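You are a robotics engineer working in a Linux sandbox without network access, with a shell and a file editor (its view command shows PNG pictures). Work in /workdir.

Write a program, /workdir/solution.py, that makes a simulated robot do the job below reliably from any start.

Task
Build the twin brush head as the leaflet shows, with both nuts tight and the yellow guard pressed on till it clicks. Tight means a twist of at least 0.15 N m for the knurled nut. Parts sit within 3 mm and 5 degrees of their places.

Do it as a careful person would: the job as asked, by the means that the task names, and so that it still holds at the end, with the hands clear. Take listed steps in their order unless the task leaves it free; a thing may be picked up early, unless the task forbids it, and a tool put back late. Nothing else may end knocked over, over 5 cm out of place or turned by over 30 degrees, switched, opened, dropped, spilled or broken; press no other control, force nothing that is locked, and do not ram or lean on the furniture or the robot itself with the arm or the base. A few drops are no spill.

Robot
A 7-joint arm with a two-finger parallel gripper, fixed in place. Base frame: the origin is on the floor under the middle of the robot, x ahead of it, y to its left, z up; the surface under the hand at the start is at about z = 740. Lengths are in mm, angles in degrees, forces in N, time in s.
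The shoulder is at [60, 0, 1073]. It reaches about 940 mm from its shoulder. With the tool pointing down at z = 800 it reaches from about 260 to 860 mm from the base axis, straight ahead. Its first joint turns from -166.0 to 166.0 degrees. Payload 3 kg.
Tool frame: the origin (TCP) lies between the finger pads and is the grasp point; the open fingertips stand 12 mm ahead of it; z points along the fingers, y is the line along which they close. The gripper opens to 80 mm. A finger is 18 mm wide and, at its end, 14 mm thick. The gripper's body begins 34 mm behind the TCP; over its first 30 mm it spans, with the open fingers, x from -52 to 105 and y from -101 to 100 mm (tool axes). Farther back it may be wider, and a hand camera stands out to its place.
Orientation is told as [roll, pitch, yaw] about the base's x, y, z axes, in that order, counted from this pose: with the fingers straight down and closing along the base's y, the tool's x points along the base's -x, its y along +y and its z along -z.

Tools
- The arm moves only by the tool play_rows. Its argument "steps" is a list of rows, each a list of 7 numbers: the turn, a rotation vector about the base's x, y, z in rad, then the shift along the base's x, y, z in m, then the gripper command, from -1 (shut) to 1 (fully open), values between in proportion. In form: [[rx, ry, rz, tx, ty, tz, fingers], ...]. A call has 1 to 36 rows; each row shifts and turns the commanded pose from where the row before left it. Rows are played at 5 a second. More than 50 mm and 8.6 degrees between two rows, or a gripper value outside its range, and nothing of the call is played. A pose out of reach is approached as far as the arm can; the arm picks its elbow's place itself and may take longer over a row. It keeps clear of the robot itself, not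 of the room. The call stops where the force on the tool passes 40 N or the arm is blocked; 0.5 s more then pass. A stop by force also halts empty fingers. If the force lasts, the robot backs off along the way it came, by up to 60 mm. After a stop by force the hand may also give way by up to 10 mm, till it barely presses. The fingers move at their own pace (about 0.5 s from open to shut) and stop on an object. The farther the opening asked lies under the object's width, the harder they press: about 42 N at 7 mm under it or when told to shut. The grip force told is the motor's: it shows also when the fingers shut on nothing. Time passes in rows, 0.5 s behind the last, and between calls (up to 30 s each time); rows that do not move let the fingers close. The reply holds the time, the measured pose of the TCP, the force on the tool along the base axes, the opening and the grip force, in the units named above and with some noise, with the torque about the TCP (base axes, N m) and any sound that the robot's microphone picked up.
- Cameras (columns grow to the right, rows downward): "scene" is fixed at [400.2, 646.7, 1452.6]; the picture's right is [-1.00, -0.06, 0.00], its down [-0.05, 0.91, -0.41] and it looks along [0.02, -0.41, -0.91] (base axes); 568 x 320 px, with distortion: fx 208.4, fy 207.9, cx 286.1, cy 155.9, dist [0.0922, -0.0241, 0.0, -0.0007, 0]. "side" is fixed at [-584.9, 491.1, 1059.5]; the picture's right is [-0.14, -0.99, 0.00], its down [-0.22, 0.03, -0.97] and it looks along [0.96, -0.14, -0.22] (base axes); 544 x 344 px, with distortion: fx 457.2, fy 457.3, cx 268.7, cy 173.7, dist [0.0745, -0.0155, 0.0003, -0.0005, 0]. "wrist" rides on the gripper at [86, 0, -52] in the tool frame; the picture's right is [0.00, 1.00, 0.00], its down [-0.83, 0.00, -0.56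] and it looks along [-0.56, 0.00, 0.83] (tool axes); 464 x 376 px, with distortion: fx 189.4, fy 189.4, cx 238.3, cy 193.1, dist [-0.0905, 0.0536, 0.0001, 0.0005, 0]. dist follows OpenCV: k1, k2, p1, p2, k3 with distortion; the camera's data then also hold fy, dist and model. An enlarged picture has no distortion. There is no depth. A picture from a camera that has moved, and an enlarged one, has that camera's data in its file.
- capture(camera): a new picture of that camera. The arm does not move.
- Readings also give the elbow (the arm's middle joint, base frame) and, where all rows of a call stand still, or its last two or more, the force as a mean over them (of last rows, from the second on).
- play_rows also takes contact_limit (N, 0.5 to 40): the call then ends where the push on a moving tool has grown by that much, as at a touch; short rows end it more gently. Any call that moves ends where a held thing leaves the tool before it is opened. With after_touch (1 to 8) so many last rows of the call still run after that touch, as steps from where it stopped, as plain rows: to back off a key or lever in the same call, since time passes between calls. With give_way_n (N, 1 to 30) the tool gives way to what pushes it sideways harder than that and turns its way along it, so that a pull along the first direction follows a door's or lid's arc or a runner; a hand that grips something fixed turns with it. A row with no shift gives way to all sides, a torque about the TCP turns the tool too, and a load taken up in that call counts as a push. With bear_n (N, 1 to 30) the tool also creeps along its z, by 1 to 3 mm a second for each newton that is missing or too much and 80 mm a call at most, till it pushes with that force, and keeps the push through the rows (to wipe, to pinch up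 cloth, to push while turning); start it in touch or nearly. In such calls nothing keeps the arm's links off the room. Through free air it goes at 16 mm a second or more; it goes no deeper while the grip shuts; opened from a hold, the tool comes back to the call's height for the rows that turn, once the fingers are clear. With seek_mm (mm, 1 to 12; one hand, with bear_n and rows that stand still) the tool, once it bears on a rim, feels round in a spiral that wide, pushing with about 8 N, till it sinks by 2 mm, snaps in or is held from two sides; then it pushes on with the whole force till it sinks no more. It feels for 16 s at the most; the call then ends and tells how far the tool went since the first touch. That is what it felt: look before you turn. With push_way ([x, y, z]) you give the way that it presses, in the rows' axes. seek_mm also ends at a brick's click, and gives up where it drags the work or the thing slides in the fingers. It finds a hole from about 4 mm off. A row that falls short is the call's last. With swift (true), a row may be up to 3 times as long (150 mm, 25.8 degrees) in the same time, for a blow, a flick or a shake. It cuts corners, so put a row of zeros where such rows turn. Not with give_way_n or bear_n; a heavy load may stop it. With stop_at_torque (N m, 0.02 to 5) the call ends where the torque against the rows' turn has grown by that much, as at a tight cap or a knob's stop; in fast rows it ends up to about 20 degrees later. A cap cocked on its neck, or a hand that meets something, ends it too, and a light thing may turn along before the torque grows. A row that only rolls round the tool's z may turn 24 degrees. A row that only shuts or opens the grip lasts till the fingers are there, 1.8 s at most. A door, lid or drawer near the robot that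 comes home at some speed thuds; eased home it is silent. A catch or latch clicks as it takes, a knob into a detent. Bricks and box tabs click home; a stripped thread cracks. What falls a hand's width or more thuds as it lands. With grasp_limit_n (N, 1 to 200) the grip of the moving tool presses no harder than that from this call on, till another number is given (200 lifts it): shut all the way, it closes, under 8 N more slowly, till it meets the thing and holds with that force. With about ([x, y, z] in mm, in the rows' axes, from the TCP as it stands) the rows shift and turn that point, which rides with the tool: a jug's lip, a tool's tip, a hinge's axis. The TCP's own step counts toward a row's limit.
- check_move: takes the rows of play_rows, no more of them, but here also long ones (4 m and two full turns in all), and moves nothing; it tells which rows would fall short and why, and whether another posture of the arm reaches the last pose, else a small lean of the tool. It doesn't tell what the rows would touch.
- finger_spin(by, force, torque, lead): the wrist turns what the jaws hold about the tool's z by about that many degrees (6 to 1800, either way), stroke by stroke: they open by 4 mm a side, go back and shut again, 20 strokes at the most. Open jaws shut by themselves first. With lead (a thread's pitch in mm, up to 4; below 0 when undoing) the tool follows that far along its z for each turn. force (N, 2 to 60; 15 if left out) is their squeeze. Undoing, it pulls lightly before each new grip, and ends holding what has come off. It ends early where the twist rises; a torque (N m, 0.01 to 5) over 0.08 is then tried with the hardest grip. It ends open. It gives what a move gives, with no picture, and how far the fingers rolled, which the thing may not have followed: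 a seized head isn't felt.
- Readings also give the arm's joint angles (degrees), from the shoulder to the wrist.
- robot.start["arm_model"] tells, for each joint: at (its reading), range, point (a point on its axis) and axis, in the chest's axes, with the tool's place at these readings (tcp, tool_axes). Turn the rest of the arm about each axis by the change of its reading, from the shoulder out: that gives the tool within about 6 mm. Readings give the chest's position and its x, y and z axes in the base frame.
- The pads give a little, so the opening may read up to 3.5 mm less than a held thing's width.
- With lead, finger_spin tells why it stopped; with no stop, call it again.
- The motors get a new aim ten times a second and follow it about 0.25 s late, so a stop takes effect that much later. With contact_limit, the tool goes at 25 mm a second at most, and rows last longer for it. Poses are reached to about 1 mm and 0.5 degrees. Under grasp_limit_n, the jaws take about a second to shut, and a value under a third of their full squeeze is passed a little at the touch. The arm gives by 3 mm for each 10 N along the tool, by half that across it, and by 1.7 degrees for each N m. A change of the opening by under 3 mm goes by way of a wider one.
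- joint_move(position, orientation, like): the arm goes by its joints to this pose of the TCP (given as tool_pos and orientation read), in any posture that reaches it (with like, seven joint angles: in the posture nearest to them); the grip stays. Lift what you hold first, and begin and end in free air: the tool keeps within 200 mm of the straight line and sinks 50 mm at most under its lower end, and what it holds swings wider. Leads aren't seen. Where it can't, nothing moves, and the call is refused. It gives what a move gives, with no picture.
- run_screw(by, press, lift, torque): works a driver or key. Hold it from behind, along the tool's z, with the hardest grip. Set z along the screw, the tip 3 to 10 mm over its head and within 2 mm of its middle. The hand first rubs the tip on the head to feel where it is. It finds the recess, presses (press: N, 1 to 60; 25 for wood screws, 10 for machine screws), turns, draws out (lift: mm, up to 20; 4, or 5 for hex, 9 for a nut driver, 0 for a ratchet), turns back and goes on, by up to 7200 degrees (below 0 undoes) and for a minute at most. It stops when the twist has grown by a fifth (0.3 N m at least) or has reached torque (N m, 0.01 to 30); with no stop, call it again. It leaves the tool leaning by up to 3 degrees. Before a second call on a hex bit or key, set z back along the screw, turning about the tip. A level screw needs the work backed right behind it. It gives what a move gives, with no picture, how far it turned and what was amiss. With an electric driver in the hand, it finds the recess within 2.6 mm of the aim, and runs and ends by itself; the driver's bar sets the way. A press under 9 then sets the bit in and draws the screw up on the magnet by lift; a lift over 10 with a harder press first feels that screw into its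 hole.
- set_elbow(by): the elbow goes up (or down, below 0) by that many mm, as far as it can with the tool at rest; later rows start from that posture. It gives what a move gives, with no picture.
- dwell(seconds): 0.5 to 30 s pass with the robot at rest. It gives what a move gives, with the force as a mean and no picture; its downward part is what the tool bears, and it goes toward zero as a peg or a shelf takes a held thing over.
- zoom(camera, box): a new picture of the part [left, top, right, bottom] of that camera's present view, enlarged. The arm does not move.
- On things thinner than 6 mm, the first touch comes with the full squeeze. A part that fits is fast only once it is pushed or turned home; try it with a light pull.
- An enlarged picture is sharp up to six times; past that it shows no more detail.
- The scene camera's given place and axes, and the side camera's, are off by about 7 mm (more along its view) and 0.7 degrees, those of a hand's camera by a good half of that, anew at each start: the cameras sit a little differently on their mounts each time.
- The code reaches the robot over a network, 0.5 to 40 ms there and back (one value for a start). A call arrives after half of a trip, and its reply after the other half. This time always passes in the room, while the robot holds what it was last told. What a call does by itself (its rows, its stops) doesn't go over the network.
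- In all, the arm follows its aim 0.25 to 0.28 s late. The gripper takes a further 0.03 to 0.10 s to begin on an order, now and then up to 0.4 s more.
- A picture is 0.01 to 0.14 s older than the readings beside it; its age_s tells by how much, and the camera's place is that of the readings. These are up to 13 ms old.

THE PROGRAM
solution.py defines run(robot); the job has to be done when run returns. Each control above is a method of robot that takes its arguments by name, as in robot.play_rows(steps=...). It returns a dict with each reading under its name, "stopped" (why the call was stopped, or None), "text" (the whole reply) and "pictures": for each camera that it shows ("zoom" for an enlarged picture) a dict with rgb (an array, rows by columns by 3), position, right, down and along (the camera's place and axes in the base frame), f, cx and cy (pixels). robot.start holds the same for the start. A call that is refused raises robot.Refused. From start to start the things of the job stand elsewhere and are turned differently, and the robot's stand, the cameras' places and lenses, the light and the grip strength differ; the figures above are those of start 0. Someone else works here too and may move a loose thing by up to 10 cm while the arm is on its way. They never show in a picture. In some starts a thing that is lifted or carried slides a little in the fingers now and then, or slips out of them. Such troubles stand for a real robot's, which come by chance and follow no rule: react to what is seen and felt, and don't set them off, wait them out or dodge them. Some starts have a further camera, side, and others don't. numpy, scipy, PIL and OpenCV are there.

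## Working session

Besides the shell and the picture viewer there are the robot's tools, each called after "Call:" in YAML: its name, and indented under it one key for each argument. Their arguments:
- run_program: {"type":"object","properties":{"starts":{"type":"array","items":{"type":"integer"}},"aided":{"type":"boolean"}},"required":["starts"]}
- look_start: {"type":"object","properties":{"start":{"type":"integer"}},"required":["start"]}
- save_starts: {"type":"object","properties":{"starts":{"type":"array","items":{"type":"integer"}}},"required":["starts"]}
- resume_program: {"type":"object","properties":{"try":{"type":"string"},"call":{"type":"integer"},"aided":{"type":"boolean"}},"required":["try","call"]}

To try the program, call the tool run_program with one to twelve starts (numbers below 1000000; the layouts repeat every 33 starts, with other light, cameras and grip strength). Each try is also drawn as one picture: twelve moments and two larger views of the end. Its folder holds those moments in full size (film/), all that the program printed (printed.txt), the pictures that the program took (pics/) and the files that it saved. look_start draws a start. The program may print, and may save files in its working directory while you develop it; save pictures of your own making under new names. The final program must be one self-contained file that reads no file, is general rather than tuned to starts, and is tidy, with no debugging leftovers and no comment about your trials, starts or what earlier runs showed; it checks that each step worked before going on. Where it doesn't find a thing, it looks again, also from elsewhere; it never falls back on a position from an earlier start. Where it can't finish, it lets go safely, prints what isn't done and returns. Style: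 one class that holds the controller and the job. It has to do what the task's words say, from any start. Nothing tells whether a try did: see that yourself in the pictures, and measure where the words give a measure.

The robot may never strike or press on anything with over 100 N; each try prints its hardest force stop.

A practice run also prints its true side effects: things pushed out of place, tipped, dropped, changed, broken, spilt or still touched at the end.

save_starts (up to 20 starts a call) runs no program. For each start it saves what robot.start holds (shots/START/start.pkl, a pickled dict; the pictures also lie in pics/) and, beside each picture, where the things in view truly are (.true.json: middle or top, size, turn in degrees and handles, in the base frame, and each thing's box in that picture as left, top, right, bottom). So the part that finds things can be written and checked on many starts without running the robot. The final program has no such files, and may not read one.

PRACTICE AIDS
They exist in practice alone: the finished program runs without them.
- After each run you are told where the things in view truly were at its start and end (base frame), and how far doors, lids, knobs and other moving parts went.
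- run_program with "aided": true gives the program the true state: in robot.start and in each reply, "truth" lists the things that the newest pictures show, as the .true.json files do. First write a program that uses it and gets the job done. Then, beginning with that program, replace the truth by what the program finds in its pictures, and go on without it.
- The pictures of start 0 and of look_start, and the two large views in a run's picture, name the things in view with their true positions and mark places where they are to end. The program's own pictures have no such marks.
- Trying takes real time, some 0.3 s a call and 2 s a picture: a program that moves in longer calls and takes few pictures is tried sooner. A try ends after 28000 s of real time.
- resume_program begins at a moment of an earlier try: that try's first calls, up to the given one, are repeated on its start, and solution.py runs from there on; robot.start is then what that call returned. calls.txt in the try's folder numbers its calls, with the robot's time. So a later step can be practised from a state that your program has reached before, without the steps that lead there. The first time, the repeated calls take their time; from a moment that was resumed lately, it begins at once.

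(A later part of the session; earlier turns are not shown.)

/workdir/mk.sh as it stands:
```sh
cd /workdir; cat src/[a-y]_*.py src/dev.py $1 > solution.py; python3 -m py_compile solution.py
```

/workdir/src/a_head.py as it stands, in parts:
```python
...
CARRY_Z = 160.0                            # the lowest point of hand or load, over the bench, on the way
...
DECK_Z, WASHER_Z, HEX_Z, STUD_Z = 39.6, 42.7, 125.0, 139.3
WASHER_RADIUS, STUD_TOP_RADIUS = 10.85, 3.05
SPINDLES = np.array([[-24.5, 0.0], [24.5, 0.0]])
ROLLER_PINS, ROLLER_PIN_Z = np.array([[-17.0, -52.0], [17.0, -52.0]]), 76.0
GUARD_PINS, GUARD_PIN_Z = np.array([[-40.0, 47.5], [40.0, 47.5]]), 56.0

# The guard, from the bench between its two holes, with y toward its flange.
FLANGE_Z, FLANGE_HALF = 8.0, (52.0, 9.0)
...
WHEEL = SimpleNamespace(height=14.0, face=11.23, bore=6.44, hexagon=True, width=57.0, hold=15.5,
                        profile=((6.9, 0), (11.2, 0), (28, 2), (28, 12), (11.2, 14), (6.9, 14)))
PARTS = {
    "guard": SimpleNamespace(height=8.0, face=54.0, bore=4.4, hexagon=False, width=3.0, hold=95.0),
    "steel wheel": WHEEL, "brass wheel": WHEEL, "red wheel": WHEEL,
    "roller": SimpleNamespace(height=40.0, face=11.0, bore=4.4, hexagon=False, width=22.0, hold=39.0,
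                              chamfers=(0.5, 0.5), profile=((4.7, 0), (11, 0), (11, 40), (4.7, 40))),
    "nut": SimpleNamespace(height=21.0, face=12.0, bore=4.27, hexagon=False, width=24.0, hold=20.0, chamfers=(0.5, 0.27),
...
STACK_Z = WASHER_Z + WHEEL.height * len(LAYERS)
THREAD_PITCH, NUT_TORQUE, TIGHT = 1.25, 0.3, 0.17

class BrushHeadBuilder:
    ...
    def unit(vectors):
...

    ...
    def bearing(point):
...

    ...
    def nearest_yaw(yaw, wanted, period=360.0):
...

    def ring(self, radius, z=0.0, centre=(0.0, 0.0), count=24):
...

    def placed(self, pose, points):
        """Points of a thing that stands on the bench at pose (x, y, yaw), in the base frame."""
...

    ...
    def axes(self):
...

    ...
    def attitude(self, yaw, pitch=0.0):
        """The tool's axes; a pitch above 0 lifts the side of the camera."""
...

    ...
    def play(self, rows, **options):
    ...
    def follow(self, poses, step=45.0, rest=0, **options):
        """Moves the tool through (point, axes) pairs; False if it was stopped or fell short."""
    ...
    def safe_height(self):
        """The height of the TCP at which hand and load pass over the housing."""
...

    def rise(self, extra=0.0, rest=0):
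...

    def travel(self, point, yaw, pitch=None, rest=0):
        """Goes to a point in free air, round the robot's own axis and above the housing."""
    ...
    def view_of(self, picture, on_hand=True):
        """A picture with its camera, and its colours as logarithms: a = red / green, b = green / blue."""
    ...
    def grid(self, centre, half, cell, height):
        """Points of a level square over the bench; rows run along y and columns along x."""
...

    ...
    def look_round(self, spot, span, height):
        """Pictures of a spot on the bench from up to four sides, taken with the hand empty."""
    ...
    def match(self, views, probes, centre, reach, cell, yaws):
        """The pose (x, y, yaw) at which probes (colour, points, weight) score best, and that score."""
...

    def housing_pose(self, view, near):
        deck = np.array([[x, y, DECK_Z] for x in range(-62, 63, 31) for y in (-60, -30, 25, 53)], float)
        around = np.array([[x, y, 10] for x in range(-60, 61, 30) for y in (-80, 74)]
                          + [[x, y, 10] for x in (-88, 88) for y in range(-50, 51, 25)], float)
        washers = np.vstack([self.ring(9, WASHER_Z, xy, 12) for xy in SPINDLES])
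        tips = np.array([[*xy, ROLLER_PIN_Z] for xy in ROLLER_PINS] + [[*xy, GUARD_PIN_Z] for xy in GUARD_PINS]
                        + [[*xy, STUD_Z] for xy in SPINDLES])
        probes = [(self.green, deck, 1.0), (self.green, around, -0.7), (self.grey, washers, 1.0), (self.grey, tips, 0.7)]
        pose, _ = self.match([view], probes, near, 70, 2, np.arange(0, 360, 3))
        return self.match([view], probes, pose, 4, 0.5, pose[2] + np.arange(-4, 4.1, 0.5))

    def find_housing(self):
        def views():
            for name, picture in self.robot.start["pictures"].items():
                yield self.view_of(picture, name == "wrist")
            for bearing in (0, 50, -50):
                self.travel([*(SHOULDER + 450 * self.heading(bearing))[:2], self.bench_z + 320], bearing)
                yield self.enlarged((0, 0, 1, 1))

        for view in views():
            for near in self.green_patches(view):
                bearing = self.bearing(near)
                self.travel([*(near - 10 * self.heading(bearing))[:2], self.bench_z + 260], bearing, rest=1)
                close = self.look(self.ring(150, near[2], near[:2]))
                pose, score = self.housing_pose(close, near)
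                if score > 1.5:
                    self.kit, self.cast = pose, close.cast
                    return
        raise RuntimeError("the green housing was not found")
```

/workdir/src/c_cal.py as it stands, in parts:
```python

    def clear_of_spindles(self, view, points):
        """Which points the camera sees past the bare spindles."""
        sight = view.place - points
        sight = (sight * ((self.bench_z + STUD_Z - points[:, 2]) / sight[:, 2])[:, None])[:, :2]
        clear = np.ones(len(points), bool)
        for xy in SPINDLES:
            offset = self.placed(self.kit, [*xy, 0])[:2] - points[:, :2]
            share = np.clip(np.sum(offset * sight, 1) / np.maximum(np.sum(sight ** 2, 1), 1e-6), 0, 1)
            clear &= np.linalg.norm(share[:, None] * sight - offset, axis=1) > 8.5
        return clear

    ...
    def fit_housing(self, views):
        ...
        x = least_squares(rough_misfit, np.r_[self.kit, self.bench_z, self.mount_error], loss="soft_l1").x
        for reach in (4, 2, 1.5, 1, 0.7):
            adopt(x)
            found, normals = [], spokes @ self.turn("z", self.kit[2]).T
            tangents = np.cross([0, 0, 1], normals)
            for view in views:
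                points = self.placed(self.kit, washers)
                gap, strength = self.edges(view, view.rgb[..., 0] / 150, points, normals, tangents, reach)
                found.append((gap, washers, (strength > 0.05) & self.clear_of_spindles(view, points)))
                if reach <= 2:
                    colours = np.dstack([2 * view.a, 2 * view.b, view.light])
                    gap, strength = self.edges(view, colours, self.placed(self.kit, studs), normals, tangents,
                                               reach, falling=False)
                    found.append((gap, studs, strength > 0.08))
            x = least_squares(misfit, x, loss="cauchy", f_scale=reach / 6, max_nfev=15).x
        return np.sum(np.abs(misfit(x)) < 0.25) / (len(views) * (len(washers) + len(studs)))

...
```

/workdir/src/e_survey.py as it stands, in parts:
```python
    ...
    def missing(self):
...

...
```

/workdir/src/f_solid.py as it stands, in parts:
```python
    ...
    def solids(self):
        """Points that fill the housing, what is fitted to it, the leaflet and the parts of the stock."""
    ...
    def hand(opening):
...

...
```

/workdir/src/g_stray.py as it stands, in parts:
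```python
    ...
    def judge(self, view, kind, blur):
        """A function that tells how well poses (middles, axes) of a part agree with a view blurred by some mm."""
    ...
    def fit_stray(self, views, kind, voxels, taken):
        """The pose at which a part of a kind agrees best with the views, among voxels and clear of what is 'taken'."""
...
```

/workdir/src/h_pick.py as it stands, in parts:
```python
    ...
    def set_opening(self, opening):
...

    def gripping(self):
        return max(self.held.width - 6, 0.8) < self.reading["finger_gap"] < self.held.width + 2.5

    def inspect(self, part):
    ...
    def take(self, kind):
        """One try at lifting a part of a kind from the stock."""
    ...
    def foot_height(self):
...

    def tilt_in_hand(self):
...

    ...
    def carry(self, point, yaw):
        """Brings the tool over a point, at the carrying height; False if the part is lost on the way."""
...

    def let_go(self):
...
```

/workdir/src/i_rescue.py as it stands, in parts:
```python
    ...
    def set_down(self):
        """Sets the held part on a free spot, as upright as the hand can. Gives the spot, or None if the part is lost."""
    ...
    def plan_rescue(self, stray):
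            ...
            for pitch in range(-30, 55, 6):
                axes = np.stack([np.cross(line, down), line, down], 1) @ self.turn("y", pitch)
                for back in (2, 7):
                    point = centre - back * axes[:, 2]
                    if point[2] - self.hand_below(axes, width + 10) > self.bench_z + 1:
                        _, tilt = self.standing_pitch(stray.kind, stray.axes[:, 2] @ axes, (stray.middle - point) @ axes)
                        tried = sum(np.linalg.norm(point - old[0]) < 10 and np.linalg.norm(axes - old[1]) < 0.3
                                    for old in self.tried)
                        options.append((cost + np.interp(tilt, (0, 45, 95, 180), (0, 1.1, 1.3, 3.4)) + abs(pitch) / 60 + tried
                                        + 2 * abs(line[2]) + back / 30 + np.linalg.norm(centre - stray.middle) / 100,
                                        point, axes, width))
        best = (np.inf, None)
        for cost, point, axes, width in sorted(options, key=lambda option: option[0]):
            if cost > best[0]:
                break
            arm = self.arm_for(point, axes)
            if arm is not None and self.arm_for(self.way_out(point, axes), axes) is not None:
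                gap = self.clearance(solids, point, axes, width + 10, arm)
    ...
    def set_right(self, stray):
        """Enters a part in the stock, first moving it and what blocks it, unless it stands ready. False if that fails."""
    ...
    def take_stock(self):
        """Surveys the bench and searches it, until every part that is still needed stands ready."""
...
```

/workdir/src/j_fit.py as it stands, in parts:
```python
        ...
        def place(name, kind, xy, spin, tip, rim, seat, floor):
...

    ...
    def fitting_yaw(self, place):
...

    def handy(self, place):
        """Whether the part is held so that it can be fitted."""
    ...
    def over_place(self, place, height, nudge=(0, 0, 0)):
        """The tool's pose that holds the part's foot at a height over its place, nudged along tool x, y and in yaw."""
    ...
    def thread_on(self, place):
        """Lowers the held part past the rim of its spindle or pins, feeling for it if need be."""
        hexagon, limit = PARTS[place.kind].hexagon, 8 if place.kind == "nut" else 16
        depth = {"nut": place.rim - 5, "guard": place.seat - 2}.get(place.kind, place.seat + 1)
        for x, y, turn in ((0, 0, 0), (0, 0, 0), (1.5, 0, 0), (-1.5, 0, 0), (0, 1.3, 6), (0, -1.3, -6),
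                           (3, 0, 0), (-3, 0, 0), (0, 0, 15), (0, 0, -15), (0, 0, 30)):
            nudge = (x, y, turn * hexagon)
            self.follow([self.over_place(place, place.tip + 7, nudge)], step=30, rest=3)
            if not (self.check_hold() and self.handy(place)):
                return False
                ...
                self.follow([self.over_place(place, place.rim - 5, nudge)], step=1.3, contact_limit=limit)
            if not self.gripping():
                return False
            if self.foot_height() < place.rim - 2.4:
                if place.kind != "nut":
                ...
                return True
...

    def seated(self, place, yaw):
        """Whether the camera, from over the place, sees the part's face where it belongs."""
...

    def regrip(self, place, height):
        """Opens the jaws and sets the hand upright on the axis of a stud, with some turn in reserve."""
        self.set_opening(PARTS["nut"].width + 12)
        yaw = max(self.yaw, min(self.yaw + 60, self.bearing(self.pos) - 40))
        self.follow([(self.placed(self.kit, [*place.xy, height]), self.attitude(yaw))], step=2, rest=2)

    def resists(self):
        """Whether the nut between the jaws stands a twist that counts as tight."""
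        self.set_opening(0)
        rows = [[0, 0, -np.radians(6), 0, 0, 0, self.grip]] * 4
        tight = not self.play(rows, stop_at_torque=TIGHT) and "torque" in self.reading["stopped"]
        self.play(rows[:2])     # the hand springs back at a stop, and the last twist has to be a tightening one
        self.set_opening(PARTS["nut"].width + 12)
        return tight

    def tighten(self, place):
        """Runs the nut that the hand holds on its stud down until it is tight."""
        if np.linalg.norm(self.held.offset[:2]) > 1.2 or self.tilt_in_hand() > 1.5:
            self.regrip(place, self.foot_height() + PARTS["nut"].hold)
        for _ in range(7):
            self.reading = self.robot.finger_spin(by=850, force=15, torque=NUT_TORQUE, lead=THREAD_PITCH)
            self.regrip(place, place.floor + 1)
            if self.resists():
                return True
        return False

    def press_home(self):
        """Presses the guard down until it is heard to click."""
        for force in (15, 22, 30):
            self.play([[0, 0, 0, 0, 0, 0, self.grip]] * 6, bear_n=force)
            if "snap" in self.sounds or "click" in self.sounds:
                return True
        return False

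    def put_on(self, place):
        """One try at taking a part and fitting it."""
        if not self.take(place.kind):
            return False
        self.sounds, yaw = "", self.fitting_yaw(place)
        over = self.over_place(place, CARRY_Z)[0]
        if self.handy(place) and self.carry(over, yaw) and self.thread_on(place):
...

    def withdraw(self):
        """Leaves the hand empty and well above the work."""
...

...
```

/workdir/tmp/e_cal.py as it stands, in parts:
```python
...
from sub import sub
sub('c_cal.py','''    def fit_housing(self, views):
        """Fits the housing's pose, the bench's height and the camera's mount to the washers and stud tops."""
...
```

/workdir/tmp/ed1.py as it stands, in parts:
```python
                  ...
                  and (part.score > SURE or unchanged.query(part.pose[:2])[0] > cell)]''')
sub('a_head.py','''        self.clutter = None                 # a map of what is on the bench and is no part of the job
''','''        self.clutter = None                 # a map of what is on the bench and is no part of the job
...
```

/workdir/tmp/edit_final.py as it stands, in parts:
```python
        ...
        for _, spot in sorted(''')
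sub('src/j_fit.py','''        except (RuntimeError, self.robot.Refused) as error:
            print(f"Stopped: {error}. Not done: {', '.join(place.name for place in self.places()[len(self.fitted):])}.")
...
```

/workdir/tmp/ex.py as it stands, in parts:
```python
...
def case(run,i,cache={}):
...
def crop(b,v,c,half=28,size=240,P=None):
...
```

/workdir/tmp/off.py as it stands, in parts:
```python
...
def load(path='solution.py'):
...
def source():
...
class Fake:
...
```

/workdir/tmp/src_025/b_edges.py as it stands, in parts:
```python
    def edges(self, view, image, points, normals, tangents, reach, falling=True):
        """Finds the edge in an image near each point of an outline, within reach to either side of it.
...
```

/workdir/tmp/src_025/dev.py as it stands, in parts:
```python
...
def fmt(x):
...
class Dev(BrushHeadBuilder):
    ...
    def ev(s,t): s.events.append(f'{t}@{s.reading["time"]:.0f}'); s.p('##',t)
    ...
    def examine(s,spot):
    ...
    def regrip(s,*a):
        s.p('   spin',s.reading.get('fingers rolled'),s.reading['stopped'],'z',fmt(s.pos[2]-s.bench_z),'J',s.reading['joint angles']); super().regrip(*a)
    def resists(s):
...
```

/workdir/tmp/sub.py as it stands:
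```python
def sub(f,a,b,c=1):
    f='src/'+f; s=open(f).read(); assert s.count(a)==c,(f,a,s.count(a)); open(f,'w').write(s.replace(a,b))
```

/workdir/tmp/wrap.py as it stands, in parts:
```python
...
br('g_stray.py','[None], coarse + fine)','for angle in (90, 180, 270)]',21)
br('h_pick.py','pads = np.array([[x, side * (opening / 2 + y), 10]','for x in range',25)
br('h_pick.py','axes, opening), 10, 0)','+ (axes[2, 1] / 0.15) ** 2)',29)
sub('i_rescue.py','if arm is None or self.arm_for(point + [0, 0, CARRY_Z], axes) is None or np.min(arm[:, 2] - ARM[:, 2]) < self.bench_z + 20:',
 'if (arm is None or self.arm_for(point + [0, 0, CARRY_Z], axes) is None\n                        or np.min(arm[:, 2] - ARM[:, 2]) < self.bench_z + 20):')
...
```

```bash
cd /workdir && cat > tmp/ed2.py <<'EOF'
import sys; sys.path.insert(0,'tmp')
from sub import sub
sub('a_head.py','''WASHER_RADIUS, STUD_TOP_RADIUS = 10.85, 3.05
''','''WASHER_RADIUS, STUD_TOP_RADIUS, PIN_TOP_RADIUS = 10.85, 3.05, 2.75
''')
sub('a_head.py','''GUARD_PINS, GUARD_PIN_Z = np.array([[-40.0, 47.5], [40.0, 47.5]]), 56.0
''','''GUARD_PINS, GUARD_PIN_Z = np.array([[-40.0, 47.5], [40.0, 47.5]]), 56.0
PIN_TOPS = np.r_[np.c_[ROLLER_PINS, [ROLLER_PIN_Z - 1] * 2], np.c_[GUARD_PINS, [GUARD_PIN_Z - 1] * 2]]
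''')
sub('a_head.py','''    def housing_pose(self, view, near):
        deck = np.array([[x, y, DECK_Z] for x in range(-62, 63, 31) for y in (-60, -30, 25, 53)], float)
        around = np.array([[x, y, 10] for x in range(-60, 61, 30) for y in (-80, 74)]
                          + [[x, y, 10] for x in (-88, 88) for y in range(-50, 51, 25)], float)
        washers = np.vstack([self.ring(9, WASHER_Z, xy, 12) for xy in SPINDLES])
        tips = np.array([[*xy, ROLLER_PIN_Z] for xy in ROLLER_PINS] + [[*xy, GUARD_PIN_Z] for xy in GUARD_PINS]
                        + [[*xy, STUD_Z] for xy in SPINDLES])
        probes = [(self.green, deck, 1.0), (self.green, around, -0.7), (self.grey, washers, 1.0), (self.grey, tips, 0.7)]
        pose, _ = self.match([view], probes, near, 70, 2, np.arange(0, 360, 3))
        return self.match([view], probes, pose, 4, 0.5, pose[2] + np.arange(-4, 4.1, 0.5))
''','''    def housing_pose(self, views, near, reach, yaws):
        deck = np.array([[x, y, DECK_Z] for x in range(-62, 63, 31) for y in (-60, -30, 25, 53)], float)
        around = np.array([[x, y, 10] for x in range(-60, 61, 30) for y in (-80, 74)]
                          + [[x, y, 10] for x in (-88, 88) for y in range(-50, 51, 25)], float)
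        washers = np.vstack([self.ring(9, WASHER_Z, xy, 12) for xy in SPINDLES])
        tips = np.r_[PIN_TOPS, np.c_[SPINDLES, [STUD_Z] * 2]]
        probes = [(self.green, deck, 1.0), (self.green, around, -0.7), (self.grey, tips, 0.7),
                  (self.grey, washers, 0.0 if self.fitted else 1.0)]
        pose, _ = self.match(views, probes, near, reach, 2, yaws)
        return self.match(views, probes, pose, 4, 0.5, pose[2] + np.arange(-4, 4.1, 0.5))
''')
sub('a_head.py','self.housing_pose(close, near)','self.housing_pose([close], near, 70, np.arange(0, 360, 3))')
sub('b_edges.py','''    def clear_of_spindles(self, view, points):
        """Which points the camera sees past the bare spindles."""''','''    def clear_of_spindles(self, view, points, pose):
        """Which points the camera sees past the spindles and their wheels, with the housing at a pose."""''') if False else None
sub('c_cal.py','''    def clear_of_spindles(self, view, points):
        """Which points the camera sees past the bare spindles."""''','''    def clear_of_spindles(self, view, points, pose):
        """Which points the camera sees past the spindles and their wheels, with the housing at a pose."""''')
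sub('c_cal.py','offset = self.placed(self.kit, [*xy, 0])[:2] - points[:, :2]','offset = self.placed(pose, [*xy, 0])[:2] - points[:, :2]')
sub('c_cal.py','axis=1) > 8.5','axis=1) > (WHEEL.width / 2 if self.fitted else 8.5)')
sub('c_cal.py','self.clear_of_spindles(view, points)))','self.clear_of_spindles(view, points, self.kit)))')
open('src/c_cal.py','a').write('''
    def fit_pins(self, views, pose):
        """Fits the housing's pose to the tops of its bare pins. Gives it, and how many of them are well seen there."""
        def misfit(x):
            return np.concatenate([gap(self.placed(x, rims)) * good for gap, good in found])

        tops = PIN_TOPS[sum(place.kind == "roller" for place in self.fitted):]
        rims = np.vstack([self.ring(PIN_TOP_RADIUS, z, xy) for *xy, z in tops])
        for reach in (2.5, 1.5, 1, 0.7):
            found, points = [], self.placed(pose, rims)
            normals = self.unit(points - self.placed(pose, np.repeat(tops, 24, 0)))
            for view in views:
                gap, strength = self.edges(view, view.light, points, normals, np.cross([0, 0, 1], normals), reach)
                found.append((gap, (strength > 0.08) & self.clear_of_spindles(view, points, pose)))
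            pose = least_squares(misfit, pose, loss="cauchy", f_scale=reach / 3, max_nfev=15).x
        close = [good & (np.abs(gap(self.placed(pose, rims))) < 0.4) for gap, good in found]
        return pose, np.reshape(close, (len(views), len(tops), -1)).mean(2).sum(0)
''')
EOF
python3 tmp/ed2.py && cat > tmp/htest.py <<'EOF'
import sys,time; sys.path.insert(0,'tmp')
from off import *
from multiprocessing import Pool
np.set_printoptions(suppress=True,precision=2,linewidth=200)
ns=source(); H=pickle.load(open('tmp/hviews.pkl','rb'))
def job(k):
    cv2.setNumThreads(1); h=H[k]; t=time.time()
    b=ns['BrushHeadBuilder'](Fake(0)); b.kit,b.mount_error,b.cast,b.bench_z,b.fitted=h['kit'],h['err'],h['cast'],h['bench_z'],h['fitted']
    V=[b.view_of(p) for p in h['pics']]
    rng=np.random.default_rng(k); guess=b.kit+rng.uniform(-1,1,3)*[30,30,12]
    p,s=b.housing_pose(V,guess,100,guess[2]+np.arange(-30,31,3))
    q,n=b.fit_pins(V,p)
    return f"{h['run']} {h['i']} n{len(b.fitted)} coarse {p-b.kit} {s:.2f} fine {q-b.kit} {n} {time.time()-t:.1f}"
if __name__=='__main__':
    with Pool(2) as P:
        for r in P.map(job,range(len(H))): print(r)
EOF
python3 tmp/htest.py
```

```text
018_start1 23 n0 coarse [-1.28  0.69 -0.52] 2.29 fine [-0.4   0.11 -0.06] [1.88 1.71 1.21 1.38] 0.8
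018_start11 181 n1 coarse [-0.79  0.03  1.46] 1.47 fine [ 0.1  -0.2   0.23] [1.   1.25 1.5  1.38] 0.7
018_start2 67 n0 coarse [-0.3  -1.09  1.04] 2.27 fine [0.07 0.2  0.15] [1.5  1.58 1.17 1.62] 0.7
018_start2 181 n12 coarse [-1.36  0.21 -0.77] 1.14 fine [-0.03  0.13  0.15] [0.92 1.25 1.29 1.58] 0.7
018_start2 265 n12 coarse [-0.92  0.18 -1.57] 1.14 fine [-0.62  0.16  0.55] [1.12 1.67 1.54 1.54] 0.7
018_start2 288 n12 coarse [-1.2  -0.52  2.37] 1.12 fine [-2.11  0.4   1.34] [1.33 1.71 1.79 1.5 ] 0.7
018_start2 368 n12 coarse [-3.21  0.6  -0.14] 1.11 fine [-2.38  0.4   1.46] [1.   1.58 1.5  1.54] 0.8
018_start2 411 n12 coarse [-4.49  0.33  0.62] 1.11 fine [-2.82  0.33  1.69] [1.17 1.54 1.67 1.62] 0.7
018_start2 454 n12 coarse [-4.38  0.24  0.65] 1.11 fine [-3.62  0.21  2.05] [1.5  2.04 1.5  1.42] 0.7
018_start2 477 n12 coarse [-1.79  0.71 -0.52] 1.13 fine [-3.81 -0.31  1.95] [2.42 2.38 0.   1.08] 0.7
018_start2 508 n12 coarse [13.36 -8.04 22.88] 0.98 fine [13.19 -9.72 19.76] [0.   0.   2.12 0.67] 0.9
018_start3 37 n0 coarse [ 0.21 -1.04 -2.06] 2.29 fine [-0.35 -0.15 -0.08] [2.17 1.5  1.79 1.29] 0.7
018_start3 67 n0 coarse [-0.45 -1.19 -0.46] 2.28 fine [-0.25 -0.15  0.01] [1.96 1.58 1.71 1.38] 0.7
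018_start3 98 n1 coarse [-0.61 -1.18 -1.04] 1.44 fine [-0.4  -0.19 -0.07] [1.46 1.12 1.38 1.29] 0.7
018_start3 166 n10 coarse [-0.64 -0.84 -0.63] 1.26 fine [-0.29 -0.12  0.04] [1.21 1.08 1.29 1.54] 0.7
018_start3 196 n10 coarse [-0.44 -1.55 -0.73] 1.26 fine [-0.2  -0.12 -0.22] [1.42 0.88 1.46 1.38] 0.7
018_start3 222 n10 coarse [-0.48 -1.16 -0.74] 1.26 fine [-0.2  -0.15 -0.11] [1.54 1.08 1.5  1.42] 0.8
018_start3 256 n10 coarse [-0.8  -1.34 -0.61] 1.25 fine [-0.19 -0.17 -0.04] [1.42 1.   1.33 1.42] 0.7
018_start3 278 n10 coarse [ 1.46 -0.46 -0.76] 1.25 fine [-0.18 -0.01 -0.13] [1.33 0.96 1.33 1.46] 0.7
018_start3 300 n10 coarse [ 0.72 -0.95 -1.93] 1.24 fine [-0.36 -0.18  0.04] [1.54 1.12 1.38 1.38] 0.8
018_start3 330 n10 coarse [-0.7  -1.33 -0.58] 1.25 fine [-0.22  0.   -0.09] [1.5  0.83 1.42 1.33] 0.8
018_start3 360 n10 coarse [-0.13 -1.65 -0.46] 1.25 fine [-0.22 -0.1  -0.06] [1.29 1.12 1.54 1.42] 0.8
018_start5 112 n6 coarse [-0.52 -1.54  1.13] 1.33 fine [0.2  0.02 0.16] [0.88 1.38 1.62 1.54] 0.8
018_start5 193 n12 coarse [-1.36 -0.51  2.09] 1.19 fine [-0.1  -0.09  0.13] [1.12 1.67 1.46 1.38] 0.8
018_start5 262 n12 coarse [-1.68  0.31  2.79] 1.19 fine [-0.81  0.87  0.9 ] [0.92 1.58 1.5  1.5 ] 0.7
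018_start5 305 n12 coarse [-2.36  0.52  2.7 ] 1.21 fine [-1.41  1.34  1.14] [1.   1.38 1.5  1.54] 0.8
018_start5 374 n12 coarse [-3.    1.56  3.12] 1.20 fine [-1.98  1.88  1.61] [1.12 1.46 1.5  1.54] 0.7
018_start5 409 n12 coarse [-3.64  1.33  2.91] 1.20 fine [-2.44  2.37  1.82] [1.17 1.5  1.83 1.46] 0.9
018_start5 432 n12 coarse [-4.89  3.59  3.38] 1.18 fine [-3.39  2.89  2.36] [0.88 1.29 1.42 1.54] 0.8
018_start5 477 n12 coarse [-5.5   2.88  2.96] 1.18 fine [-3.81  3.07  2.26] [1.17 1.67 1.25 0.88] 0.8
018_start5 512 n12 coarse [-5.35  3.25  3.71] 1.18 fine [-3.49  2.91  2.31] [1.08 1.29 1.62 1.5 ] 0.8
018_start7 48 n1 coarse [-0.81 -0.94 -0.35] 1.48 fine [ 0.08  0.17 -0.09] [0.92 1.   1.21 1.46] 0.9
018_start8 30 n0 coarse [-0.89 -0.67  1.05] 2.31 fine [ 0.1  -0.08 -0.01] [1.79 2.33 1.25 1.79] 0.8
018_start8 137 n12 coarse [-0.88 -0.89  1.29] 1.24 fine [-0.12  0.16  0.05] [1.29 1.29 1.58 0.75] 0.8
018_start8 197 n12 coarse [-1.26 -1.17  1.33] 1.24 fine [0.01 0.29 0.08] [1.54 1.42 1.67 1.46] 0.8
018_start8 291 n12 coarse [-2.22 -1.49  1.94] 1.34 fine [-0.77 -0.91 -0.24] [1.62 2.29 0.04 1.46] 0.8
018_start8 359 n12 coarse [-1.16 -2.61 -0.05] 1.32 fine [-0.43 -1.44 -0.09] [2.21 2.   2.17 2.58] 0.9
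018_start8 406 n12 coarse [-0.75 -0.8   1.16] 1.24 fine [-0.15  0.18  0.1 ] [1.58 1.37 1.62 0.92] 0.8
018_start8 452 n12 coarse [-0.85 -1.02  1.29] 1.23 fine [0.08 0.21 0.09] [1.58 1.67 2.   1.25] 0.8
018_start8 493 n12 coarse [-0.4  -0.64  1.76] 1.24 fine [-0.08  0.24  0.01] [1.92 1.79 1.62 0.75] 0.8
018_start8 567 n12 coarse [-0.21  0.1   2.61] 1.24 fine [0.14 0.33 0.09] [1.62 1.88 1.5  1.21] 0.8
020_start11 128 n15 coarse [-1.25  1.08 -0.48] 1.17 fine [ 0.26 -0.07  0.15] [1.58 2.12 1.29] 0.8
020_start2 120 n13 coarse [-2.06  0.33  0.11] 1.15 fine [0.11 0.16 0.17] [1.08 1.29 1.54 1.54] 0.7
020_start3 146 n13 coarse [-0.86  0.13 -1.02] 1.15 fine [-0.23 -0.26 -0.11] [1.33 1.   1.5  1.38] 0.7
020_start3 165 n13 coarse [-0.65 -0.51 -1.76] 1.16 fine [-0.25 -0.21 -0.  ] [1.54 1.08 1.46 1.42] 0.8
020_start4 23 n0 coarse [0.89 1.21 0.33] 2.32 fine [-0.11  0.42 -0.19] [1.5  1.67 1.71 1.62] 0.8
020_start4 61 n0 coarse [0.84 1.63 0.54] 2.32 fine [0.16 0.17 0.01] [1.21 1.63 1.71 1.83] 0.8
020_start4 144 n2 coarse [1.51 0.22 0.16] 1.47 fine [0.21 0.05 0.03] [1.   0.75 1.54 1.54] 0.7
020_start4 195 n10 coarse [ 0.76  0.75 -0.67] 1.24 fine [0.1  0.08 0.01] [0.88 0.75 1.33 1.21] 0.8
020_start4 253 n12 coarse [ 0.27  1.09 -0.09] 1.13 fine [0.12 0.07 0.1 ] [0.96 0.62 1.46 1.58] 0.8
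020_start4 331 n16 coarse [ 0.25  0.52 -0.85] 1.11 fine [ 0.67  0.01 -0.04] [1.5  1.29] 0.8
020_start5 46 n1 coarse [-0.95  1.43 -1.38] 1.47 fine [ 0.14 -0.01  0.14] [0.67 0.83 1.33 1.5 ] 0.8
020_start5 164 n12 coarse [-1.55 -0.55  1.47] 1.22 fine [ 0.01 -0.04  0.07] [1.12 1.62 1.71 1.33] 0.7
020_start6 157 n13 coarse [-1.33  1.13 -1.55] 1.19 fine [-0.24  0.2  -0.36] [1.   1.21 1.17 1.46] 0.7
023_start15 98 n13 coarse [-1.15 -0.39  0.91] 1.21 fine [ 0.15 -0.06  0.22] [1.21 1.79 1.46 1.42] 0.8
025_start6 107 n10 coarse [ 1.44  1.74 -0.76] 1.27 fine [ 0.33 -0.23  0.21] [1.08 1.38 1.29 1.5 ] 0.8
030_start36 23 n0 coarse [-0.93 -0.49  0.04] 2.29 fine [-0.19  0.01  0.1 ] [2.21 1.75 1.92 1.79] 0.7
030_start36 88 n8 coarse [ 1.05  0.1  -0.31] 1.33 fine [-0.25  0.05  0.05] [2.04 1.62 1.46 1.88] 0.8
030_start36 128 n13 coarse [-0.96 -0.21 -2.17] 1.19 fine [-0.25  0.06 -0.03] [2.   1.33 1.5  1.58] 0.8
030_start36 151 n13 coarse [-0.24 -0.44 -2.19] 1.19 fine [ 0.11 -0.06  0.02] [1.83 1.62 0.79 1.21] 0.8
030_start36 178 n13 coarse [-0.54 -0.37 -2.19] 1.20 fine [-0.11 -0.03  0.05] [1.96 1.33 1.17 1.12] 0.8
030_start36 197 n13 coarse [-0.04 -0.18 -1.89] 1.18 fine [-0.14  0.08  0.01] [1.92 1.25 1.   1.46] 0.8
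030_start36 232 n13 coarse [-0.94 -0.13 -1.26] 1.19 fine [-0.19  0.08 -0.07] [1.88 1.21 1.33 1.58] 0.8
030_start36 251 n13 coarse [-0.9  -0.46 -1.28] 1.19 fine [-0.17 -0.02  0.01] [1.96 1.33 1.38 1.5 ] 0.7
030_start37 23 n0 coarse [1.11 0.4  0.08] 2.32 fine [ 0.21  0.2  -0.09] [0.79 1.21 2.08 1.67] 0.8
030_start41 23 n0 coarse [-1.16 -0.91  1.5 ] 2.34 fine [0.05 0.12 0.1 ] [1.58 1.33 1.21 1.33] 0.7
030_start43 23 n0 coarse [-0.08 -1.43 -0.75] 2.25 fine [0.22 0.2  0.08] [1.58 1.12 1.54 1.46] 0.7
030_start43 104 n13 coarse [-1.14 -0.38  0.84] 1.04 fine [ 0.22 -0.01 -0.05] [0.96 0.83 1.29 1.25] 0.7
030_start43 112 n13 coarse [-9.44 -8.1  -7.84] 1.19 fine [-11.12  -8.72  -7.74] [1.33 1.17 1.   1.46] 0.7
030_start43 236 n13 coarse [-10.18  -5.39  -5.74] 1.19 fine [-11.15  -5.43  -7.  ] [1.   1.04 1.   1.33] 0.7
030_start43 264 n13 coarse [-4.16 -3.57 -2.27] 1.17 fine [-4.65 -3.36 -3.82] [1.17 1.08 1.12 1.54] 0.8
030_start43 287 n13 coarse [-3.8  -2.85 -3.74] 1.17 fine [-4.69 -3.27 -3.84] [1.17 0.92 1.25 1.33] 0.8
030_start43 314 n13 coarse [-3.73 -2.6  -4.45] 1.17 fine [-4.56 -3.26 -3.76] [1.21 0.62 1.04 1.67] 0.8
030_start43 337 n13 coarse [-3.44 -3.3  -3.55] 1.16 fine [-4.66 -3.39 -4.13] [1.25 0.92 1.17 1.38] 0.9
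```

```bash
cd /workdir && cat > tmp/htest2.py <<'EOF'
import sys,time; sys.path.insert(0,'tmp')
from off import *
np.set_printoptions(suppress=True,precision=2,linewidth=200)
ns=source(); H=pickle.load(open('tmp/hviews.pkl','rb')); J=[]
for k,h in enumerate(H):
    if h['run'][:3]=='018' or '43' in h['run']: continue
    b=ns['BrushHeadBuilder'](Fake(0)); b.kit,b.mount_error,b.cast,b.bench_z,b.fitted=h['kit'],h['err'],h['cast'],h['bench_z'],h['fitted']
    V=[b.view_of(p) for p in h['pics']]; rng=np.random.default_rng(k)
    for t in range(12):
        g=b.kit+rng.uniform(-1,1,3)*[12,12,10]
        q,n=b.fit_pins(V,g)
        if np.abs(q-b.kit).max()>1: J.append((np.mean(n>.6),np.sort(n),q-b.kit))
print(len(J)); 
for j in sorted(J,key=lambda j:-j[0]-j[1].mean()/10)[:12]: print(j)
EOF
python3 tmp/htest2.py
```

```text
284
(np.float64(0.6666666666666666), array([0.21, 0.88, 1.42]), array([ 1.21,  1.03, -1.1 ]))
(np.float64(0.5), array([0.46, 1.5 ]), array([-5.09,  8.18, -9.16]))
(np.float64(0.5), array([0.21, 0.38, 0.71, 2.38]), array([ 1.52, -0.89,  1.97]))
(np.float64(0.5), array([0.29, 1.33]), array([ 4.44,  3.83, -5.11]))
(np.float64(0.5), array([0.42, 0.46, 1.12, 1.21]), array([0.05, 1.06, 1.64]))
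(np.float64(0.5), array([0.  , 0.38, 0.92, 1.92]), array([ 4.27,  0.98, -4.7 ]))
(np.float64(0.5), array([0.21, 0.21, 0.75, 1.33]), array([-1.  ,  1.6 , -1.96]))
(np.float64(0.5), array([0.42, 0.79]), array([ 8.3 , -7.19,  0.44]))
(np.float64(0.5), array([0.5 , 0.62]), array([8.87, 7.04, 1.14]))
(np.float64(0.5), array([0.21, 0.71]), array([10.93, -7.95,  4.12]))
(np.float64(0.5), array([0.29, 0.62]), array([10.88,  5.01,  4.03]))
(np.float64(0.25), array([0.21, 0.33, 0.46, 1.79]), array([-0.67, -1.29,  1.51]))
```

```bash
cd /workdir && cat > tmp/e43.py <<'EOF'
import sys; sys.path.insert(0,'tmp')
from ex import *
rows=[]
for i in (291,341):
    b,V,spot=case('runs/030_start43',i)
    c=np.array([468,-331,752.])
    rows.append(np.hstack([crop(b,v,c,60,300) for v in V]))
    vox=np.stack([b.grid(spot,40,4,z) for z in range(4,60,4)])
    r=b.fit_stray(V,'nut',vox,ns['cKDTree'](b.solids())); print(spot,r.score,r.middle,r.axes[:,2],[(p.kind,p.pose) for p in b.stock])
cv2.imwrite('tmp/v2.png',np.vstack(rows)[...,::-1])
EOF
python3 tmp/e43.py
```

```text
[ 472.86 -323.01  740.62] 0.5509818948188417 [ 468.67 -329.5   752.97] [-0.7   0.72  0.03] [('guard', array([ 459.86, -380.01,  214.  ])), ('roller', array([ 600.86, -251.01,    0.  ]))]
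[ 468.86 -323.01  740.62] 0.5518726349657911 [ 469.07 -330.    753.06] [-0.68  0.74 -0.02] [('guard', array([ 459.86, -381.01,  214.  ])), ('roller', array([ 600.86, -251.01,    0.  ]))]
```

View /workdir/tmp/v2.png

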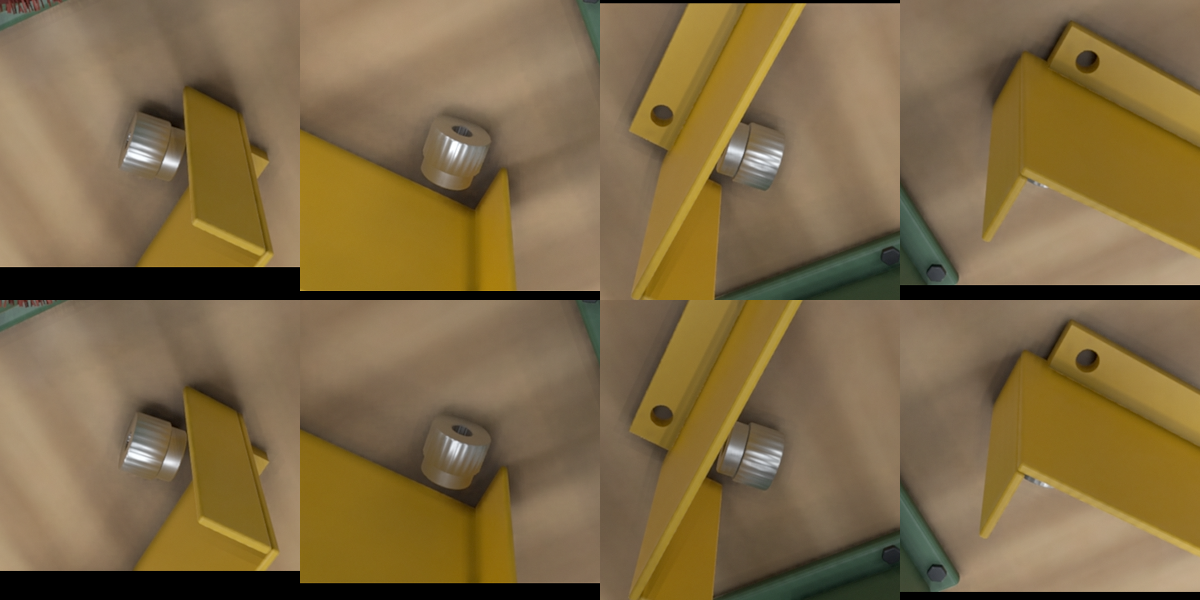

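```bash
cd /workdir && cat > tmp/ed3.py <<'EOF'
import sys; sys.path.insert(0,'tmp')
from sub import sub
sub('c_cal.py','''        """Fits the housing's pose to the tops of its bare pins. Gives it, and how many of them are well seen there."""''',
'''        """Fits the housing's pose to the tops of its bare pins. Gives it, and the share of them that are seen there."""''')
sub('c_cal.py','''        return pose, np.reshape(close, (len(views), len(tops), -1)).mean(2).sum(0)
''','''        return pose, np.mean(np.reshape(close, (len(views), len(tops), -1)).mean(2).sum(0) > 0.6)

    def track_housing(self):
        """Measures the housing anew, since it stands loose and a mishap may have shifted it."""
        for _ in range(2):
            views = self.look_round(self.placed(self.kit, [0, 0, 0]), 118, 160)
            rough, _ = self.housing_pose(views, self.kit, 100, self.kit[2] + np.arange(-30, 31, 3))
            pose, seen = self.fit_pins(views, rough)
            moved = np.abs(pose - self.kit).max()
            if moved > 0.8 and (seen > 0.7 or moved > 15 and self.fit_pins(views, self.kit)[1] < 0.5):
                self.kit = pose
            if moved < 15:
                return
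''')
sub('h_pick.py','''    def gripping(self):
        return max(self.held.width - 6, 0.8) < self.reading["finger_gap"] < self.held.width + 2.5
''','''    def gripping(self, width=None):
        width = width or self.held.width
        return max(width - 6, 0.8) < self.reading["finger_gap"] < width + 2.5
''')
sub('i_rescue.py','''            if not self.gripping():
                self.set_opening(width + 10)
''','''            if not (self.gripping() and self.follow([(point - 20 * axes[:, 2], axes)], step=2.5, contact_limit=12)):
                self.set_opening(width + 10)
                self.held = None
''')
sub('i_rescue.py','''(0, 1.1, 1.3, 3.4)) + abs(pitch) / 60 + tried
                                        + 2 * abs(line[2]) + back / 30 + np.linalg.norm(centre - stray.middle) / 100,''',
'''(0, 1.1, 1.3, 3.4)) + abs(pitch) / 60 + back / 30
                                        + 2 * (tried + abs(line[2])) + np.linalg.norm(centre - stray.middle) / 100,''')
s=open('src/j_fit.py').read()
a=s.index('    def regrip('); b=s.index('    def withdraw(')
s=s[:a]+'''    def regrip(self, place, height):
        """Opens the jaws, sets the hand upright on a stud's axis with some turn in reserve, and shuts; True on a nut."""
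        self.set_opening(NUT_OPENING)
        yaw = max(self.yaw, min(self.yaw + 60, self.bearing(self.pos) - 40))
        self.follow([(self.placed(self.kit, [*place.xy, height]), self.attitude(yaw))], step=2, rest=2)
        self.set_opening(0)
        return self.gripping(PARTS["nut"].width)

    def resists(self):
        """Whether the nut between the jaws stands a twist that counts as tight."""
        rows = [[0, 0, -np.radians(6), 0, 0, 0, self.grip]] * 4
        tight = not self.play(rows, stop_at_torque=TIGHT) and "torque" in self.reading["stopped"]
        self.play(rows[:2])     # the hand springs back at a stop, and the last twist has to be a tightening one
        self.set_opening(NUT_OPENING)
        return tight

    def tighten(self, place):
        """Runs the nut that the hand holds on its stud down until it is tight."""
        askew = self.held and (np.linalg.norm(self.held.offset[:2]) > 1.2 or self.tilt_in_hand() > 1.5)
        if askew and not self.regrip(place, self.foot_height() + PARTS["nut"].hold):
            return False
        for _ in range(7):
            self.reading = self.robot.finger_spin(by=850, force=15, torque=NUT_TORQUE, lead=THREAD_PITCH)
            if not self.regrip(place, place.floor + 1):
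                break
            if self.resists():
                return True
        return False

    def tighten_in_place(self, place):
        """Feels for a nut that has come to rest on its stud, and tightens it."""
        point = self.placed(self.kit, [*place.xy, place.floor + 1])
        yaw = self.nearest_yaw(self.kit[2] + place.spin, self.bearing(point) + 50)
        self.set_opening(NUT_OPENING)
        self.travel([*point[:2], self.safe_height()], yaw, rest=3)
        tight = (self.follow([(point, self.attitude(yaw))], step=3, contact_limit=6)
                 and self.regrip(place, place.floor + 1) and self.tighten(place))
        self.set_opening(NUT_OPENING)
        self.rise(rest=3)
        return tight

    def clicked(self):
        return "snap" in self.sounds or "click" in self.sounds

    def press_home(self):
        """Presses the guard down until it is heard to click."""
        for force in (15, 22, 30):
            self.play([[0, 0, 0, 0, 0, 0, self.grip]] * 6, bear_n=force)
            if self.clicked():
                return True
        return False

    def put_on(self, place):
        """One try at fitting the part in the hand."""
        self.sounds, yaw = "", self.fitting_yaw(place)
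        over = self.over_place(place, CARRY_Z)[0]
        if self.handy(place) and self.carry(over, yaw) and self.thread_on(place):
            fast = self.tighten(place) if place.kind == "nut" else place.kind != "guard" or self.press_home()
        elif self.gripping():
            self.rise()
            spot = self.set_down()
            if spot is not None:
                self.set_right(self.examine(spot))
            return False
        else:
            fast = self.clicked() if place.kind == "guard" else place.kind != "nut"
        self.let_go()
        if fast and self.seated(place, yaw):
            return True
        self.track_housing()
        if place.kind == "nut":
            fast = self.tighten_in_place(place)
        return fast and (self.seated(place, yaw + 60) or self.seated(place, yaw))

    def fit(self, place):
        for _ in range(6):
            if self.take(place.kind) and self.put_on(place):
                self.fitted.append(place)
                return
            if self.missing():
                self.take_stock()
            self.track_housing()
        raise RuntimeError(f"{place.name} could not be fitted")

'''+s[b:]
open('src/j_fit.py','w').write(s)
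sub('a_head.py','THREAD_PITCH, NUT_TORQUE, TIGHT = 1.25, 0.3, 0.17','THREAD_PITCH, NUT_TORQUE, TIGHT, NUT_OPENING = 1.25, 0.3, 0.17, 36.0')
sub('dev.py',"s.reading['joint angles']); super().regrip(*a)","s.reading['joint angles']); r=super().regrip(*a); s.p('   regrip',r,s.reading['finger_gap']); return r")
open('src/dev.py','a').write('''    def fit_pins(s,views,pose):
        r=super().fit_pins(views,pose); s.p('  pins',fmt(pose-s.kit),np.round(r[0]-s.kit,2),r[1]); return r
    def track_housing(s):
        k=s.kit; tag=s.tag; s.tag='track'; super().track_housing(); s.tag=tag
        if k is not s.kit: s.ev('MOVED'+fmt(s.kit-k))
    def tighten_in_place(s,place):
        r=super().tighten_in_place(place); s.ev(f'inplace:{r}'); return r
''')
EOF
python3 tmp/ed3.py; cat >> tmp/e43.py <<'EOF'
print([[float(b.judge(v,'nut',bl)(r.middle[None],r.axes[None])[0].round(2)) for v in V] for bl in (1,.4)])
EOF
python3 tmp/e43.py; awk 'length>126{print FILENAME": "FNR}' src/[a-y]_*.py
```

```text
[ 472.86 -323.01  740.62] 0.5509818948188417 [ 468.67 -329.5   752.97] [-0.7   0.72  0.03] [('guard', array([ 459.86, -380.01,  214.  ])), ('roller', array([ 600.86, -251.01,    0.  ]))]
[ 468.86 -323.01  740.62] 0.5518726349657911 [ 469.07 -330.    753.06] [-0.68  0.74 -0.02] [('guard', array([ 459.86, -381.01,  214.  ])), ('roller', array([ 600.86, -251.01,    0.  ]))]
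[[0.64, 0.57, 0.68, 0.07], [0.66, 0.57, 0.68, 0.06]]
src/i_rescue.py: 114
```

```bash
cd /workdir && grep -h "^examine#" runs/02[0-9]*/dev.txt runs/030*/dev.txt | python3 -c "
import sys,re,collections
A=collections.defaultdict(list);N=collections.defaultdict(list)
for l in sys.stdin:
    f=re.findall(r\"'([a-z]{3})(-?\d\.\d\d)'\",l); acc=l.split('->')[1].strip()
    if not f: continue
    k,s=max(f,key=lambda x:float(x[1]))
    (N if acc=='None' else A)[k].append(float(s))
for k in A: print(k,'acc',sorted(A[k])[:14],len(A[k]),'| rej',sorted(N[k])[::-1][:22],len(N[k]))
"; grep "^examine#.*None" runs/02[0-9]*/dev.txt runs/030*/dev.txt | grep -E "'[a-z]{3}0\.(5[5-9]|6|7)" | cut -c1-150
```

```text
ste acc [0.88, 0.96, 1.02, 1.03, 1.03, 1.03, 1.03, 1.04, 1.04, 1.04, 1.05, 1.06, 1.06, 1.06] 17 | rej [] 0
red acc [1.0, 1.09, 1.09, 1.09, 1.1, 1.1, 1.1, 1.1, 1.1, 1.1, 1.11, 1.11] 12 | rej [0.0] 1
rol acc [0.79, 1.09, 1.1, 1.1, 1.13, 1.13, 1.16, 1.16, 1.16, 1.16, 1.19] 11 | rej [0.46, 0.43, 0.4, 0.37, 0.0, 0.0, 0.0, 0.0, 0.0, 0.0, 0.0] 11
col acc [0.97, 1.13, 1.17, 1.17, 1.18, 1.19, 1.2, 1.2, 1.21, 1.21, 1.21, 1.21, 1.21, 1.21] 34 | rej [0.63, 0.56, 0.43, 0.0] 4
bra acc [1.04, 1.05, 1.05, 1.05, 1.05, 1.06, 1.06, 1.06, 1.06, 1.06, 1.06, 1.06, 1.07, 1.07] 15 | rej [0.0, 0.0] 2
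gua acc [0.88, 0.89, 0.9, 0.9, 0.91, 0.91, 0.92, 0.92, 0.92, 0.92, 0.93, 0.93, 0.93, 0.93] 40 | rej [0.0, 0.0, 0.0] 3
nut acc [0.77, 0.77, 0.82, 0.82, 0.82, 0.82, 0.83, 0.84, 0.85, 0.87, 0.87, 0.87, 0.88, 0.88] 36 | rej [0.55, 0.51, 0.45, 0.45, 0.44, 0.44, 0.44, 0.43, 0.43, 0.43, 0.43, 0.43, 0.43, 0.43, 0.43, 0.42, 0.42, 0.42, 0.4, 0.4, 0.4, 0.39] 28
runs/020_start4/dev.txt:examine#61 [0.0, 0.0] r 545 ['col0.56'] cpu 4.3 -> None
runs/020_start4/dev.txt:examine#195 [0.0, 0.0] r 545 ['col0.63'] cpu 3.7 -> None
runs/030_start43/dev.txt:examine#291 [138.1, -33.2] r 524 ['rol0.43', 'nut0.55'] cpu 5.6 -> None
```

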